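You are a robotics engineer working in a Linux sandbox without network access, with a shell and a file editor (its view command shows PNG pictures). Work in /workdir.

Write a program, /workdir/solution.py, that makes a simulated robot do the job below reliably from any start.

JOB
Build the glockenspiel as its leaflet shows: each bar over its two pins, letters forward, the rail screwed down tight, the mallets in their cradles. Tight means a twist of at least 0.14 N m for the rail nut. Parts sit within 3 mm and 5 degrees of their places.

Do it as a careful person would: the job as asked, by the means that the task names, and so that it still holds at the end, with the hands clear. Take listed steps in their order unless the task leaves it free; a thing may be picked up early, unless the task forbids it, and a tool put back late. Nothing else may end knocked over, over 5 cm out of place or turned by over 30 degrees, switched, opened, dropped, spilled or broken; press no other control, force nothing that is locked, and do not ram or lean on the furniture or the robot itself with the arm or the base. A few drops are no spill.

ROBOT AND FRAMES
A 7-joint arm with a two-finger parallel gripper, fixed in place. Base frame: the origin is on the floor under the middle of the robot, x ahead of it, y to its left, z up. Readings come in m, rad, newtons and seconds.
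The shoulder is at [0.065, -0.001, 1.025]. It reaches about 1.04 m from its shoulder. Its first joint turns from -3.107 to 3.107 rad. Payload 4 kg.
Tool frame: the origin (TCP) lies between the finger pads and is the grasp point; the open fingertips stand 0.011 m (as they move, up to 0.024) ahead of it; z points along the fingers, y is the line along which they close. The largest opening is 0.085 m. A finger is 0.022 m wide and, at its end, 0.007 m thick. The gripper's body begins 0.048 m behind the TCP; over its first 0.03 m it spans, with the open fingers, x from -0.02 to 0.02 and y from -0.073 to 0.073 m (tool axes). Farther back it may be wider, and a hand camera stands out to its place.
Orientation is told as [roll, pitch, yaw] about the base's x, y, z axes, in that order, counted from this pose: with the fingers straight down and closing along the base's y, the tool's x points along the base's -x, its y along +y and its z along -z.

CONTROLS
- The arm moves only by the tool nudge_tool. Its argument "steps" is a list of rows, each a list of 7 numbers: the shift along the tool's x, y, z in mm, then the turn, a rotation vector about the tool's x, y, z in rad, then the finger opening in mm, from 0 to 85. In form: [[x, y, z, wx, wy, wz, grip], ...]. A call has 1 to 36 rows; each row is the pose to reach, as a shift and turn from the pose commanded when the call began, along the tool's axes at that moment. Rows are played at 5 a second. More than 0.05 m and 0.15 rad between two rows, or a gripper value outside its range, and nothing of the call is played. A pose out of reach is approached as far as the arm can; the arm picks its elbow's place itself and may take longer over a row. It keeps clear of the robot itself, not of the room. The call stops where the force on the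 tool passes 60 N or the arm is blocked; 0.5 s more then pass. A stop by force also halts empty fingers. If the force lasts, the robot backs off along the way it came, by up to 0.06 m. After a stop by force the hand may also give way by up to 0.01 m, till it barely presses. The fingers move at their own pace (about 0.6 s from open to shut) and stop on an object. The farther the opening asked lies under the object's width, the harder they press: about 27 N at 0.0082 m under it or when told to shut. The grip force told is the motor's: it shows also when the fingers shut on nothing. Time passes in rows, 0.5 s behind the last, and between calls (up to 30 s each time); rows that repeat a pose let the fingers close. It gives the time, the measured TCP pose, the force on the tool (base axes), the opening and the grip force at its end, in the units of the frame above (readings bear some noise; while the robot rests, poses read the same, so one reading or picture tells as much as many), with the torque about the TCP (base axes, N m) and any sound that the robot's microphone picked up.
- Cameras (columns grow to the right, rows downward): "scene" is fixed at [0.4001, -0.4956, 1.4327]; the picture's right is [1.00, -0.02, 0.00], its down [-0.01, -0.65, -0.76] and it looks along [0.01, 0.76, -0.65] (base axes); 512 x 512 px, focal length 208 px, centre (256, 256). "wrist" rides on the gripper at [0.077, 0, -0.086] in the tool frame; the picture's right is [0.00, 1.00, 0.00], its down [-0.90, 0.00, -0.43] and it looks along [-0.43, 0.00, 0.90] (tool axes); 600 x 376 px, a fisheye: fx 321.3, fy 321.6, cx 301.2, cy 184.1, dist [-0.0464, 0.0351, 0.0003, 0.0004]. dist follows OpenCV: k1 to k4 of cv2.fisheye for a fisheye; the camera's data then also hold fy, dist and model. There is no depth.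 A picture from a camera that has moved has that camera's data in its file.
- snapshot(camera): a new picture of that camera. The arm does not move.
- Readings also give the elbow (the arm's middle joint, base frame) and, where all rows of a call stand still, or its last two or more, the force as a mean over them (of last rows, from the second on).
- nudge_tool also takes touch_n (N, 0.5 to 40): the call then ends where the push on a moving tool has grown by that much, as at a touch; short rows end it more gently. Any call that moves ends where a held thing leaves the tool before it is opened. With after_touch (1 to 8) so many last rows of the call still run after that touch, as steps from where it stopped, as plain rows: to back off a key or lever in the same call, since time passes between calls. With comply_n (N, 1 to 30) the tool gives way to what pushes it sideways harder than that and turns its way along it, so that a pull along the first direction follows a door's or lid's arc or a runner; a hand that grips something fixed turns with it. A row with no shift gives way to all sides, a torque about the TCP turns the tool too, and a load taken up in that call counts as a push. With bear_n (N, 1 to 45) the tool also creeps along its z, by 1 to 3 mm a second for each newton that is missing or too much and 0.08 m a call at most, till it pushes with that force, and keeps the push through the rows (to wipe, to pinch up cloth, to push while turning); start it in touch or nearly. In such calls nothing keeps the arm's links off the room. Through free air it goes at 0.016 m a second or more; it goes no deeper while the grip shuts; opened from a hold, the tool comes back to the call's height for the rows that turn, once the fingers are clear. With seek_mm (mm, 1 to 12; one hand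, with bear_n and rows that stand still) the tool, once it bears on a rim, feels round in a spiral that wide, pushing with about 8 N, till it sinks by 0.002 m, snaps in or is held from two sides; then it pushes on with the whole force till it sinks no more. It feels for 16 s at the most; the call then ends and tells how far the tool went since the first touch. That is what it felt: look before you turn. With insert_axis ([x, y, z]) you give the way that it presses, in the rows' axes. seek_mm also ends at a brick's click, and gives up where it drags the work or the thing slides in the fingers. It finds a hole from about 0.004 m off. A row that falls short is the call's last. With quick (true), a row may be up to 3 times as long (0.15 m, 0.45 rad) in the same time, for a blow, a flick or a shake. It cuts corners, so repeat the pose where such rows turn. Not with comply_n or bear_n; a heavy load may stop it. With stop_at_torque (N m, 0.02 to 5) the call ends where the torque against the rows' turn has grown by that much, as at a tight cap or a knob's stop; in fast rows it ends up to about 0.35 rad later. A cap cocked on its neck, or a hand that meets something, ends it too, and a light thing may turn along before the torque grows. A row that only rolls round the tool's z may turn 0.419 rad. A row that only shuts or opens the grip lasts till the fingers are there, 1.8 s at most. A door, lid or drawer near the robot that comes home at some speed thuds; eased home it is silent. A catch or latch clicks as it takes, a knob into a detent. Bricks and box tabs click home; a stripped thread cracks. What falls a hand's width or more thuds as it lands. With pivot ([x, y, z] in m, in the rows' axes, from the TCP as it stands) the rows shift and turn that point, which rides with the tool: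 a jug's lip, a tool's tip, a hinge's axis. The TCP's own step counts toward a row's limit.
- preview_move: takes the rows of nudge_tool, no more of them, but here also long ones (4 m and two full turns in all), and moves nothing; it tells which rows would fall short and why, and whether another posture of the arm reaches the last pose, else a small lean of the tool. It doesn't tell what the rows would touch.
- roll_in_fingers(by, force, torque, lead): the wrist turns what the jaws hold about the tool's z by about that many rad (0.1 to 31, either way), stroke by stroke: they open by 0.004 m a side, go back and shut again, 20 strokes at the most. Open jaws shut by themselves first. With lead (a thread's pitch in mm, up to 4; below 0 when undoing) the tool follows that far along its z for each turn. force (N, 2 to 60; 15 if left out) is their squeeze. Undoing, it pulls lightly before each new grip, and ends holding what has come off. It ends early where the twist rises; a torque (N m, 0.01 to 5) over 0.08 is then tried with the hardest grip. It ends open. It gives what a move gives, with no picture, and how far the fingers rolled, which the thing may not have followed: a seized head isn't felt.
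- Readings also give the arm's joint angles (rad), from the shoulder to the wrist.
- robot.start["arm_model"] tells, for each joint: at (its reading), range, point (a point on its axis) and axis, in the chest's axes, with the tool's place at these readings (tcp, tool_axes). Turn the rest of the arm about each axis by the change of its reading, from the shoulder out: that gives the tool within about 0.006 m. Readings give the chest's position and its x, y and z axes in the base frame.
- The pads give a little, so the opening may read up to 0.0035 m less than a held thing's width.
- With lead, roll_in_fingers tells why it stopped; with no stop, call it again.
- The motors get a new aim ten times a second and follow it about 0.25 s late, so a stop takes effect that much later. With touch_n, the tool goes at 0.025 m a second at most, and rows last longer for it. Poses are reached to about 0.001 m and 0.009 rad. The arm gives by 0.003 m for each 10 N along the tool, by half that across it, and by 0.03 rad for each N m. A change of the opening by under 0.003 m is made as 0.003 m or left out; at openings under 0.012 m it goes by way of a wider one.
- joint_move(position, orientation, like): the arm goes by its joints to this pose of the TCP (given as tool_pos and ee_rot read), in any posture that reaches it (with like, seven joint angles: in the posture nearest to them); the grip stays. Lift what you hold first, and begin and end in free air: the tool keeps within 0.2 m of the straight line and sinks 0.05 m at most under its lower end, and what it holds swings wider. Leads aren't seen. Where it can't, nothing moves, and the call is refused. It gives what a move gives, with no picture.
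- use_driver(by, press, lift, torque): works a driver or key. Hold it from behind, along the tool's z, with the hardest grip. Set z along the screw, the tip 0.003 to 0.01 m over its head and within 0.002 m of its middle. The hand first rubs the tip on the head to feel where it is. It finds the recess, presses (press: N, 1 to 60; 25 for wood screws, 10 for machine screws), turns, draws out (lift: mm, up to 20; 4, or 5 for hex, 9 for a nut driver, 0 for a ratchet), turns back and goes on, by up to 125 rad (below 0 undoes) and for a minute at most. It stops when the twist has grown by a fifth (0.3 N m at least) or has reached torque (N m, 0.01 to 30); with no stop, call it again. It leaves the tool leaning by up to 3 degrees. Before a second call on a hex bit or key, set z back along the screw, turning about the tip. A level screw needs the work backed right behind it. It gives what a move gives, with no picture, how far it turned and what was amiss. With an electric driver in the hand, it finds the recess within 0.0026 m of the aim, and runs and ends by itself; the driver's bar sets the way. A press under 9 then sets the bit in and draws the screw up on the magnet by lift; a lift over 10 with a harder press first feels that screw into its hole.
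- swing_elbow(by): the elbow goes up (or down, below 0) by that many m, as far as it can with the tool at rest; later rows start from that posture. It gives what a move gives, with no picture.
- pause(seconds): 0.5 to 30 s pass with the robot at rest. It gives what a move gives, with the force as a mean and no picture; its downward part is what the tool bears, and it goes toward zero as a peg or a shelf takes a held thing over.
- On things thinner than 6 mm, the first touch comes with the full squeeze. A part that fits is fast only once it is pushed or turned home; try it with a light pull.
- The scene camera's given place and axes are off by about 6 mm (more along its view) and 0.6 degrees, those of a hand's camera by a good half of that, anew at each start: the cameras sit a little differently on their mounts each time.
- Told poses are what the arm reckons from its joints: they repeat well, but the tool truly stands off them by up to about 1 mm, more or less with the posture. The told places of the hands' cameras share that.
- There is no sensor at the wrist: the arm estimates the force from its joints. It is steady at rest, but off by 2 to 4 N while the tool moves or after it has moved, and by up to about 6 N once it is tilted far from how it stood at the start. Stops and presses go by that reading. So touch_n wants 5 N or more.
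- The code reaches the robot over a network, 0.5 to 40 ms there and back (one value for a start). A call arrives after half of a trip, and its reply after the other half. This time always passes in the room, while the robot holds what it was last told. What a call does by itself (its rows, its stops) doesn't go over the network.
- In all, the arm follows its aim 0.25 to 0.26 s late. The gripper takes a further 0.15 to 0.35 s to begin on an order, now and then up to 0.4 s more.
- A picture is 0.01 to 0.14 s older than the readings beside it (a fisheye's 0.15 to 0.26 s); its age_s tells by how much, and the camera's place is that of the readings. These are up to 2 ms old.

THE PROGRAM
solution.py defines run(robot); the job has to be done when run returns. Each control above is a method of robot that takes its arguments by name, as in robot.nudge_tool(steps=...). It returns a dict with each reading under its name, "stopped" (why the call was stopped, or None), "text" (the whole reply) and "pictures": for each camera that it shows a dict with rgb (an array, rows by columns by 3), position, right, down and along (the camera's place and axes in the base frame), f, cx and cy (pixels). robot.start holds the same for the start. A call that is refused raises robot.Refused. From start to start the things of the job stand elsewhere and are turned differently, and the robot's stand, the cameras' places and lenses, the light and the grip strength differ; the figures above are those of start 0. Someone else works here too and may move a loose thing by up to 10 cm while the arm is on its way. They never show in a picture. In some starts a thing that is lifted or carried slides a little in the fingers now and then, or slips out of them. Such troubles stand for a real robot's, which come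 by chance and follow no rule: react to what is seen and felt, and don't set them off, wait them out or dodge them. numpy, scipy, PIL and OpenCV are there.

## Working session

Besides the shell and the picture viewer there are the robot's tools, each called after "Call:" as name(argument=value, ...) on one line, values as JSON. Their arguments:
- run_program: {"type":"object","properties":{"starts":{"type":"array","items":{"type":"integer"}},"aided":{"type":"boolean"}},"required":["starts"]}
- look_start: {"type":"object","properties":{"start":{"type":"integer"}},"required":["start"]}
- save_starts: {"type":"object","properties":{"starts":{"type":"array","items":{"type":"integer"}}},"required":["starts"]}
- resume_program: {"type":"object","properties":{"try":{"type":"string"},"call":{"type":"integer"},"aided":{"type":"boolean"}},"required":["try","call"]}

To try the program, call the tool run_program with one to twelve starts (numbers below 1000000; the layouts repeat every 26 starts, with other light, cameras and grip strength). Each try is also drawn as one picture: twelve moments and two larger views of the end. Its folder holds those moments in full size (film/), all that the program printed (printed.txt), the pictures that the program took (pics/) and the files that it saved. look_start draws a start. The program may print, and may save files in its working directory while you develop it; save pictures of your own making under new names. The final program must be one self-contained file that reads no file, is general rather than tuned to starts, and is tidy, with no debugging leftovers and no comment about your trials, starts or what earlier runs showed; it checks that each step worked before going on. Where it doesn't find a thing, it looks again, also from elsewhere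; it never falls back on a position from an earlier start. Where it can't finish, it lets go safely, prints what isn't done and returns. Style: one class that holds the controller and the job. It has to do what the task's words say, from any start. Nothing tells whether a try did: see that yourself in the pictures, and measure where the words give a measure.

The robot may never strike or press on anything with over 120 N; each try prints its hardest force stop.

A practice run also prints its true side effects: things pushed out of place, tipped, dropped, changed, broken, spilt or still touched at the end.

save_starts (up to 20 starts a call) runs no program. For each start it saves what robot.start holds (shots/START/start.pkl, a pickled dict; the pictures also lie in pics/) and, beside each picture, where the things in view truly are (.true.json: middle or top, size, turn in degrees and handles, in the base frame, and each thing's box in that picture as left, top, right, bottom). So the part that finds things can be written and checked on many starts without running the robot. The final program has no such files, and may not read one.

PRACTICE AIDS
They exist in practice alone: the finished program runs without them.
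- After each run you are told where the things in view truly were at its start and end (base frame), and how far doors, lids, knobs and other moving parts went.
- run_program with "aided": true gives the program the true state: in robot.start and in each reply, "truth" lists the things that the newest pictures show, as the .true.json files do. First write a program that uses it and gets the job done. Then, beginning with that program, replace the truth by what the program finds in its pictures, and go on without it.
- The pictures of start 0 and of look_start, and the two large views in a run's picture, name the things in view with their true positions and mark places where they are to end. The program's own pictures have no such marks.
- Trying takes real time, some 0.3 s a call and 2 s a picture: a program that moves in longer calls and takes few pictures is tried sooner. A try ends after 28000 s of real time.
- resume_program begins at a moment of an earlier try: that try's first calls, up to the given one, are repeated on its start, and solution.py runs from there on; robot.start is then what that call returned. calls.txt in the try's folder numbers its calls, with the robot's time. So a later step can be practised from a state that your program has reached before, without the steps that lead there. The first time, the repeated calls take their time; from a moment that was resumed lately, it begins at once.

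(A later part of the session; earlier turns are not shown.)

```bash
cd /workdir/dev; ls; cat mk.sh; cat p0_head.py
```

```text
an.sh
arm.py
cal.pkl
cam.py
case.txt
col1.py
col2.py
crop.py
crop2.py
cropm.py
dbg.py
drop.py
ed.py
exp0.py
exp1.py
exp10.py
exp11.py
exp12.py
exp2.py
exp2h.py
exp3.py
exp4.py
exp5.py
exp6.py
exp7.py
exp7h.py
exp8.py
exp9.py
fing.py
geo.py
geo1.py
geo2.py
lg.py
lib0.py
m3.py
mk.sh
mont.py
mv.py
off.py
old
p0_head.py
p1_motion.py
p2_find.py
p3_cal.py
p4_job.py
py.sh
rs.sh
sh.sh
t1.py
t_bar.py
t_cal.py
t_ends.txt
t_exam.txt
t_find.py
t_flip.txt
t_leaf.py
t_leaf.txt
t_leaf2.txt
t_nutv.py
t_ov.py
t_p2.py
t_plan.py
t_plate.txt
t_rev.py
t_roll.txt
t_set.py
t_stock.txt
t_stud.txt
t_wheel.txt
t_x.py
tl.sh
trouble.py
truths.py
views0.pkl
vm.py
#!/bin/bash
# mk.sh extra files... : builds solution.py
cd /workdir/dev
(cat p0_head.py; echo; echo; cat p1_motion.py; echo; for f in p2_find.py p3_cal.py "$@"; do cat $f; echo; done) > ../solution.py
python -c "import ast;ast.parse(open('/workdir/solution.py').read())"
"""Builds the glockenspiel: eight bars, the keeper rail, two nuts and two mallets.

Poses are 4 x 4 matrices in the base frame, lengths are metres. The axes of the instrument's
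frame stand on the table under its middle: x runs from the long bars to the short ones, y from
the mallets to the rail. Parts are found as outlines in the pictures of the hand's camera, and
each is aimed from a picture that shows it in the fingers together with its place.
"""
from contextlib import suppress
from functools import partial
from itertools import islice, product
from types import SimpleNamespace

import cv2
import numpy as np
from scipy.optimize import least_squares
from scipy.spatial.transform import Rotation

MM = 1e-3
UP = np.array([0.0, 0.0, 1.0])

# The kit. Bars are listed in the leaflet's order.
BAR_NAMES = ['red', 'orange', 'yellow', 'green', 'teal', 'blue', 'purple', 'pink']
BAR_HUES = [(-7, 13), (16, 36), (37, 70), (105, 145), (152, 195), (203, 235), (258, 320), (325, 362)]
BAR_LENGTHS = 0.15 * 2 ** (-np.array([0, 2, 4, 5, 7, 9, 11, 12]) / 24)
BAR_WIDTH, BAR_HEIGHT, BAR_HOLE = 25 * MM, 5 * MM, 2.85 * MM
NODE = 0.276                      # a bar's holes lie this share of its length from its middle
PIN_X = (31 * np.arange(8) - 108.5) * MM
ROW_Y, FELT_Z, PIN_Z = 67.5 * MM, 32 * MM, 42 * MM
PLATE, FEET, BEVEL = np.array([160, 107.5, 12]) * MM, 3 * MM, 1.7 * MM
STUD_X, COLLAR_Z, STUD_Z = 146 * MM, 43 * MM, 62 * MM
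RAIL_HALF, RAIL_HOLE = np.array([158, 9, 4]) * MM, 3.5 * MM
NUT_RADIUS, NUT_HEIGHT, NUT_BORE = 11 * MM, 12 * MM, 3.2 * MM
SHAFT_RADIUS, TAIL_X, HEAD_X, HEAD_RADIUS = 3.5 * MM, -100 * MM, 98 * MM, 9.5 * MM
CRADLE_Y, CRADLE_Z = (-65.5 * MM, -91.5 * MM), 25.5 * MM
MAT = np.array([100, 150, 5]) * MM          # the bars and mallets come on two such mats
MAT_BARS_Y, MAT_MALLET_Y, SLAT_Z, REST_MALLET_Z = -60 * MM, 121 * MM, 15 * MM, 19 * MM
LEAFLET_WIDTH, LEAFLET_HEIGHT, LEAFLET_LEAN = 420 * MM, 300 * MM, 0.49
PLATE_COLOUR = np.array([1.0, 0.72, 0.44])
TABLE_Z = 0.725                   # first guess of a table's height; it is measured

# The hand.
UPPER_ARM, FOREARM, WRIST_TO_TCP = 0.4208, 0.3143, 0.3095
EASY_STRETCH, FULL_STRETCH = 0.69, 0.729
MOUNT_PLACE, MOUNT_ANGLES = (0.0768, 0.0, -0.0866), (-0.445, 0.0, np.pi / 2)
PAD_HALF = 11 * MM
APPROACH = 32 * MM                # the fingers wait this far over a part for a last look
SURVEYS = ((0.29, 0.0), (0.25, 0.06), (0.25, -0.06))      # camera distance, shift of the looks
TWIST = 0.4                       # N m at which a stroke on a nut ends


def pose(place=(0, 0, 0), turn=(0, 0, 0)):
    """A pose from a place and a rotation vector or matrix."""
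    out = np.eye(4)
    out[:3, :3] = turn if np.ndim(turn) == 2 else Rotation.from_rotvec(turn).as_matrix()
    out[:3, 3] = place
    return out


def flat(place, yaw=0.0):
    return pose(place, (0, 0, yaw))


def inv(a):
    return pose(-a[:3, 3] @ a[:3, :3], a[:3, :3].T)


def apply(a, points):
    return np.asarray(points) @ a[:3, :3].T + a[:3, 3]


def shifted(a, by):
    return pose(a[:3, 3] + by, a[:3, :3])


def rotvec(a):
    return Rotation.from_matrix(a[:3, :3]).as_rotvec()


def gap(a, b):
    """The distance and the angle between two poses."""
    d = inv(a) @ b
    return np.linalg.norm(d[:3, 3]), np.linalg.norm(rotvec(d))


def blend(a, b, share):
    d = inv(a) @ b
    return a @ pose(d[:3, 3] * share, rotvec(d) * share)


def yaw_of(a):
    return np.arctan2(a[1, 0], a[0, 0])


def tilt_of(a):
    return np.arccos(np.clip(abs(a[2, 2]), 0, 1))


def wrap(angle):
    return (angle + np.pi) % (2 * np.pi) - np.pi


def unit(v):
    v = np.asarray(v, float)
    return v / (np.linalg.norm(v, axis=-1, keepdims=True) + 1e-12)


def hand(place, heading, lean=0.0):
    """A tool pose with the camera on the side `heading` and the fingers leaning that way."""
    ahead = np.array([np.cos(heading), np.sin(heading), 0.0])
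    x = np.cos(lean) * ahead + np.sin(lean) * UP
    z = np.sin(lean) * ahead - np.cos(lean) * UP
    return pose(place, np.column_stack([x, np.cross(z, x), z]))


def hue_and_saturation(colours):
    return cv2.cvtColor(np.nanmedian(colours, 0).astype(np.float32)[None, None], cv2.COLOR_RGB2HSV)[0, 0, :2]


def tip_length(opening):
    """How far the fingertips stand ahead of the TCP at an opening."""
    return np.interp(opening / MM, [0, 12, 25, 35, 45, 60, 85], [24.2, 24.6, 24.2, 23.4, 22.2, 19.1, 11.3]) * MM


# Outlines are rows of: point, tangent, outward direction, colour change going outward (0: any).

def marks(points, tangents, outward, tint=(0, 0, 0)):
    return np.hstack(np.broadcast_arrays(np.atleast_2d(points), tangents, outward, np.asarray(tint, float)))


def line(a, b, outward, tint=(0, 0, 0), step=4 * MM, least=6):
    a, b = np.asarray(a, float), np.asarray(b, float)
    length = np.linalg.norm(b - a)
    spare = min(1.5 * MM / length, 0.3)
    share = np.linspace(spare, 1 - spare, max(least, int(length / step)))[:, None]
    return marks(a + share * (b - a), unit(b - a), unit(outward), tint)


def ring(centre, radius, tint=(0, 0, 0), angles=np.arange(12) * np.pi / 6):
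    out = np.column_stack([np.cos(angles), np.sin(angles), 0 * angles])
    return marks(np.asarray(centre) + radius * out, np.cross(UP, out), out, tint)


def box_outline(eye, place, half, tint=(0, 0, 0), step=4 * MM, creases=False):
    """The silhouette of a box with the pose `place`, as seen from `eye`, and the creases within it."""
    eye, axes, rows = apply(inv(place), eye), np.eye(3), []
    for (along, i, j), si, sj in product(((0, 1, 2), (1, 0, 2), (2, 0, 1)), (-1, 1), (-1, 1)):
        facing = np.array([si * eye[i] - half[i], sj * eye[j] - half[j]]) / np.linalg.norm(eye)
        if (facing.prod() < 0 or creases and facing.min() > 0.2) and half[along] > 3 * MM:
            middle = si * half[i] * axes[i] + sj * half[j] * axes[j]
            ends = apply(place, [middle - half[along] * axes[along], middle + half[along] * axes[along]])
            rows.append(line(*ends, place[:3, :3] @ (si * axes[i] + sj * axes[j]), tint, step))
    return np.vstack(rows)


def rod_outline(eye, a, b, radius, tint=(0, 0, 0), least=3):
    a, b = np.asarray(a, float), np.asarray(b, float)
    side = unit(np.cross(b - a, eye - a))
    return np.vstack([line(a + s * radius * side, b + s * radius * side, s * side, tint, least=least) for s in (-1, 1)])


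def ball_outline(eye, centre, radius, away, tint=(0, 0, 0), spread=1.2, count=7):
    """The part of a ball's silhouette that faces `away`."""
    sight = unit(np.asarray(centre) - eye)
    side = unit(np.cross(sight, away))
    angles = np.linspace(-spread, spread, count)[:, None]
    out = np.cos(angles) * np.cross(side, sight) + np.sin(angles) * side
    return marks(centre + radius * out, np.cross(sight, out), out, tint)


def post_outline(eye, foot, radius, height, tint, count=7):
    """An upright cylinder: the near rim of its foot and its sides."""
    foot = np.asarray(foot, float)
    arc = np.arctan2(*(eye - foot)[1::-1]) + np.linspace(-1.3, 1.3, count)
    return np.vstack([ring(foot, radius, tint, arc), rod_outline(eye, foot, foot + height * UP, radius, tint, least=2)])


def plate_outline(eye):
    """The silhouette of the frame's plate, which stands on feet and has rounded edges."""
    half = np.r_[PLATE[:2], (PLATE[2] - FEET) / 2]
    rows = box_outline(eye, pose((FEET + half[2]) * UP), half - BEVEL, (-0.7, 0, 0.7))
    normal = unit(np.cross(rows[:, 3:6], rows[:, :3] - eye))
    rows[:, :3] += BEVEL * normal * np.sign((normal * rows[:, 6:9]).sum(1, keepdims=True))
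    return rows


def frame_outline(eye):
    rows = [box_outline(eye, flat((0, ROW_Y, FELT_Z - 0.65 * MM)), np.array([125.85, 4.92, 0.65]) * MM, (0.3, 1, 0)),
            box_outline(eye, flat((0, -2.57 * MM, FELT_Z - 0.65 * MM), 0.1138), np.array([128.65, 5.87, 0.65]) * MM,
                        (0.3, 1, 0)),
            plate_outline(eye)]
    for x, length in zip(PIN_X, BAR_LENGTHS):
        for y in (ROW_Y, ROW_Y - 2 * NODE * length):
            rows.append(post_outline(eye, (x, y, FELT_Z + 0.6 * MM), 2 * MM, 7.25 * MM, (1, 0, 0), 4))
            rows.append(ball_outline(eye, (x, y, FELT_Z + 7.85 * MM), 2 * MM, UP, (1, 0, 0), count=4))
    for x in (-STUD_X, STUD_X):
        rows.append(post_outline(eye, (x, ROW_Y, 30.8 * MM), 6.65 * MM, 12 * MM, (-0.3, -0.3, 1)))
        rows.append(rod_outline(eye, (x, ROW_Y, 52 * MM), (x, ROW_Y, STUD_Z - MM), 3 * MM, least=5))
    return np.vstack(rows)


def bar_outline(eye, index):
    """A bar has its origin in its middle and its letter at the end toward -x."""
    length = BAR_LENGTHS[index]
    top = np.sign(eye[2]) * BAR_HEIGHT / 2
    holes = [ring((s * NODE * length, 0, top), BAR_HOLE) for s in (-1, 1)]
    half = np.array([length, BAR_WIDTH, BAR_HEIGHT]) / 2
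    return np.vstack([box_outline(eye, pose(), half, step=2.5 * MM, creases=True)] + holes)


def rail_outline(eye):
    holes = [ring((s * STUD_X, 0, RAIL_HALF[2]), RAIL_HOLE) for s in (-1, 1)]
    return np.vstack([box_outline(eye, pose(), RAIL_HALF, creases=True)] + holes)


def nut_outline(eye):
    """A nut's silhouette, the crease over its wall, and its bore unless the eye looks through that from close by."""
    top, angles, distance = np.copysign(NUT_HEIGHT / 2, eye[2]) * UP, np.arange(36) * np.pi / 18, np.linalg.norm(eye)
    wall = (eye[0] * np.cos(angles) + eye[1] * np.sin(angles) - NUT_RADIUS) / distance
    face = (abs(eye[2]) - NUT_HEIGHT / 2) / distance
    rows = [ring(top, NUT_RADIUS, angles=angles[(wall * face <= 0) | (np.minimum(wall, face) > 0.25)]),
            ring(-top, NUT_RADIUS, angles=angles[wall > 0])]
    if wall.max() > 0.25:
        rows.append(rod_outline(eye, -top, top, NUT_RADIUS, least=2 if face > 0.5 else 6))
    if face > 0.5 and (wall.max() > 0.25 or distance > 0.14):
        rows.append(ring(top, NUT_BORE, (0.6, 0.6, 0.6), angles[::2]))
    return np.vstack(rows)


def wheel_outline(eye):
    """A nut that stands on its rim, with its bore along x."""
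    rows = nut_outline(np.roll(eye, -1))
    return np.hstack([np.roll(rows[:, first:first + 3], 1, 1) for first in (0, 3, 6)] + [rows[:, 9:]])


def mallet_outline(eye):
    axis = np.array([1.0, 0, 0])
    neck = (HEAD_X - HEAD_RADIUS + 0.6 * MM) * axis
    return np.vstack([rod_outline(eye, TAIL_X * axis, neck, SHAFT_RADIUS, (-1, 0, 0.4)),
                      ball_outline(eye, HEAD_X * axis, HEAD_RADIUS, axis, (0.6, 0.6, 0.6), spread=2.3, count=30)])


def leaflet_outline(eye):
    """The leaflet has its origin on the table under the middle of its lower edge."""
    left, up = np.array([-LEAFLET_WIDTH / 2, 0, 0]), np.array([0, np.sin(LEAFLET_LEAN), np.cos(LEAFLET_LEAN)])
    tint = (-1.3, -0.3, 1.4)
    return np.vstack([line(left, -left, -up, tint, 10 * MM)] +
                     [line(s * left, s * left + LEAFLET_HEIGHT * up, s * left, tint, 10 * MM) for s in (-1, 1)])


def box_points(half, step):
    """Points along the edges of a box."""
    rows = []
    for along, i, j in ((0, 1, 2), (1, 0, 2), (2, 0, 1)):
        run = np.linspace(-1, 1, max(2, int(2 * half[along] / step) + 2))
        for si in (-1, 1):
            for sj in (-1, 1):
                edge = np.zeros((len(run), 3))
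                edge[:, along], edge[:, i], edge[:, j] = run, si, sj
                rows.append(edge * half)
    return np.vstack(rows)


def span(low, high):
    """A box, as pose and half sizes, from two corners in millimetres."""
    low, high = np.array(low) * MM, np.array(high) * MM
    return pose((low + high) / 2), np.abs(high - low) / 2


def finger_boxes(opening):
    """Boxes round the pads, fingers and knuckles, in the tool's axes."""
    w, tip, boxes = opening / 2 / MM, tip_length(opening) / MM, []
    for s in (-1, 1):
        boxes += [span((-11, s * w, tip - 38), (11, s * (w + 7), tip)),
                  span((-8, s * (w + 7), tip - 40), (8, s * (w + 13), tip - 3)),
                  span((-19, s * (w + 1), -60), (19, s * (w + 34), tip - 41))]
    return boxes


def hand_boxes(opening):
    """The fingers, the palm, the wrist, the camera and the plug behind it."""
    return finger_boxes(opening) + [span((-12, -71, -88), (12, 71, -48)), span((-46, -46, -340), (46, 46, -78)),
                                    span((46, -66, -135), (115, 66, -72)), span((-70, -15, -135), (-40, 15, -95))]


def frame_boxes():
    """The plate, the two ribs with their pins, the studs and the cradles."""
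    front, half = span((-134, -9, 0), (134, 9, 42))
    return [span((-160, -108, 0), (160, 108, 12)), span((-156, 58, 0), (156, 77, 43)),
            (flat((0, -2.6 * MM, 0), 0.1138) @ front, half), span((-150, 64, 0), (-142, 71, 62)),
            span((142, 64, 0), (150, 71, 62)), span((-80, -102, 0), (-72, -55, 32)), span((76, -102, 0), (84, -55, 32))]


def mat_boxes():
    """The mat, the two slats under the bars and the two posts under the mallet."""
    return [span((-100, -150, -10), (100, 150, 3)), span((-100, -91, 0), (100, -82, 14)),
            span((-100, -38, 0), (100, -29, 14)), span((-81, 109, 0), (-71, 132, 26)), span((75, 109, 0), (85, 132, 26))]


def leaflet_boxes(spare=0):
    """The leaning sheet with the prop behind it."""
    sheet, half = span((-210 - spare, -1, -5), (210 + spare, 175, 301))
    return [(pose(turn=(-LEAFLET_LEAN, 0, 0)) @ sheet, half)]


def placed(place, boxes):
    return [(place @ box, half) for box, half in boxes]


def clearance(ones, others):
    """The least gap between two lists of boxes, by their separating axes."""
    (a, half_a), (b, half_b) = (map(np.array, zip(*boxes)) for boxes in (ones, others))
    turn = np.einsum('aji,bjk->abik', a[:, :3, :3], b[:, :3, :3])
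    shift = np.einsum('aji,abj->abi', a[:, :3, :3], b[None, :, :3, 3] - a[:, None, :3, 3])
    own, theirs = np.broadcast_to(np.eye(3), turn.shape), turn.swapaxes(2, 3)
    crossed = np.cross(own[:, :, :, None], theirs[:, :, None]).reshape(*turn.shape[:2], 9, 3)
    axes = unit(np.concatenate([own, theirs, crossed], 2))
    gaps = (np.abs(axes @ shift[..., None]) - np.abs(axes) @ half_a[:, None, :, None]
            - np.abs(axes @ turn) @ half_b[None, :, :, None])
    return gaps.max(2).min()


def behind(eye, points, boxes, margin=1.2 * MM):
    """Which points the boxes hide from the eye."""
    hit = np.zeros(len(points), bool)
    for place, half in boxes:
        start, ends = apply(inv(place), eye), apply(inv(place), points)
        shares = (np.array([-1, 1])[:, None, None] * (half + margin) - start) / (ends - start + 1e-12)
        enter, leave = shares.min(0).max(1), shares.max(0).min(1)
        hit |= (enter < leave) & (enter < 1) & (leave > 0)
    return hit


def grip_at(x, z, heading, lean, width):
    """A tool pose in a part's axes; the pads close on the place x and reach down to the height z."""
    tool, tip = hand((0, 0, 0), heading, lean), tip_length(width)
    middle, corner = apply(tool, [(-0.87 * PAD_HALF * np.tanh(lean / 0.4), 0, tip), (-PAD_HALF, 0, tip)])
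    return shifted(tool, (x - middle[0], -middle[1], z - corner[2]))


def make_kit():
    """The parts, in the leaflet's order.

    half: the half sizes of a box round it; width: what the fingers close on; length, hues: of its
    coloured face; rest: the height of its origin as it comes; seat: its pose in the frame's axes;
    hover: how far over its seat it is just clear; grips, seats: the ways to hold it and to seat it,
    each with a cost; forms: the facts that change with the side it lies on; snags, stuck: where
    fingers met something beside it and where it was pushed.
    """
    def part(kind, name, seat, turns, **facts):
        facts = dict(pose=None, done=False, face_down=False, on_rim=False, forms=[{}], snags=[], stuck=[]) | facts
        kit.append(SimpleNamespace(kind=kind, name=name, seat=seat, seats=[(cost, seat @ turn) for cost, turn in turns],
                                   **facts))

    kit, circle, leans = [], np.arange(96) * np.pi / 48, np.arange(5) * 0.15
    for k, (name, length, hues) in enumerate(zip(BAR_NAMES, BAR_LENGTHS, BAR_HUES)):
        part('bar', f'{name} bar', outline=partial(bar_outline, index=k), width=BAR_WIDTH, length=length, hues=hues,
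             half=np.array([length, BAR_WIDTH, BAR_HEIGHT]) / 2, rest=SLAT_Z + BAR_HEIGHT / 2, hover=13 * MM,
             seat=flat((PIN_X[k], ROW_Y - NODE * length, FELT_Z + BAR_HEIGHT / 2), np.pi / 2), turns=[(0, pose())],
             grips=[(20 * abs(x) + 400 * high, grip_at(x, high - BAR_HEIGHT / 2, heading, lean, BAR_WIDTH))
                    for x, high, heading, lean in product(np.linspace(-1, 1, 9) * (length / 2 - 8 * MM), (0, MM),
                                                          (0, np.pi), leans)],
             end_grips=[grip_at((12 * MM - length / 2) * np.cos(heading), -BAR_HEIGHT / 2, heading, lean, BAR_WIDTH)
                        for heading, lean in product((0, np.pi), (0.6, 0.7, 0.8, 0.9))])
    part('rail', 'rail', outline=rail_outline, width=2 * RAIL_HALF[1], length=2 * RAIL_HALF[0], hues=(8, 34),
         half=RAIL_HALF, rest=RAIL_HALF[2], seat=flat((0, ROW_Y, COLLAR_Z + RAIL_HALF[2])), hover=24 * MM,
         grips=[(abs(x - 0.078) * 25 + 400 * high,
                 grip_at(x * np.cos(heading), high - 2.5 * MM, heading, lean, 2 * RAIL_HALF[1]))
                for x, high, heading, lean in product((0.078, 0.092, 0.06, 0.035), (0, 2 * MM), (0, np.pi), leans)],
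         turns=[(12 * abs(roll), pose(turn=(roll, 0, 0)) @ flat((0, 0, 0), yaw))
                for roll, yaw in product(np.linspace(-0.16, 0.16, 17), (0, np.pi))])
    lying = dict(on_rim=False, outline=nut_outline, half=np.array([NUT_RADIUS, NUT_RADIUS, NUT_HEIGHT / 2]),
                 grips=[(100 * high, grip_at(0, high - 4 * MM, heading, lean, 2 * NUT_RADIUS))
                        for high, heading, lean in product((0, 3.5 * MM), circle, np.linspace(0, 1.1, 9) ** 0.7)])
    standing = dict(on_rim=True, face_down=False, outline=wheel_outline, half=np.roll(lying['half'], 1),
                    grips=[(0, grip_at(0, -6 * MM, heading, lean, 2 * NUT_RADIUS))
                           for heading, lean in product((0, np.pi), np.linspace(-0.45, 0.9, 10))])
    for which, x in (('left', -STUD_X), ('right', STUD_X)):
        part('nut', f'{which} nut', width=2 * NUT_RADIUS, length=2 * NUT_RADIUS, rest=NUT_HEIGHT / 2, hover=15 * MM,
             seat=flat((x, ROW_Y, COLLAR_Z + 2 * RAIL_HALF[2] + NUT_HEIGHT / 2)), forms=[lying, standing], **lying,
             end_grips=[(0, grip_at(0, -4 * MM, 0, lean, 2 * NUT_RADIUS)) for lean in (0.9, 1.0, 1.1)],
             turns=[(0, flat((0, 0, 0), yaw)) for yaw in circle[::4]])
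    for which, y in zip(('rear', 'front'), CRADLE_Y):
        part('mallet', f'{which} mallet', outline=mallet_outline, width=2 * SHAFT_RADIUS, length=192 * MM, hues=(12, 55),
             half=np.array([HEAD_X + HEAD_RADIUS, SHAFT_RADIUS, SHAFT_RADIUS]), rest=REST_MALLET_Z,
             seat=flat((0, y, CRADLE_Z)), hover=15 * MM,
             grips=[(abs(x - 0.04) * 15 + 200 * high,
                     pose(turn=(roll, 0, 0)) @ grip_at(x, high - 6 * MM, 0, lean, 2 * SHAFT_RADIUS))
                    for x, high, roll, lean in product((0.04, 0.025, 0.055, 0.0), (0, 3 * MM),
                                                       np.linspace(-0.75, 0.75, 11), (0, 0.25, 0.5))],
             turns=[(0, pose(turn=(roll, 0, 0))) for roll in np.linspace(-0.9, 0.9, 13)])
    return kit


def bulk(part, place):
    """Boxes round a part at a pose."""
    head = [(place @ pose((HEAD_X, 0, 0)), np.full(3, HEAD_RADIUS))] if part.kind == 'mallet' else []
    return [(place, part.half)] + head
```

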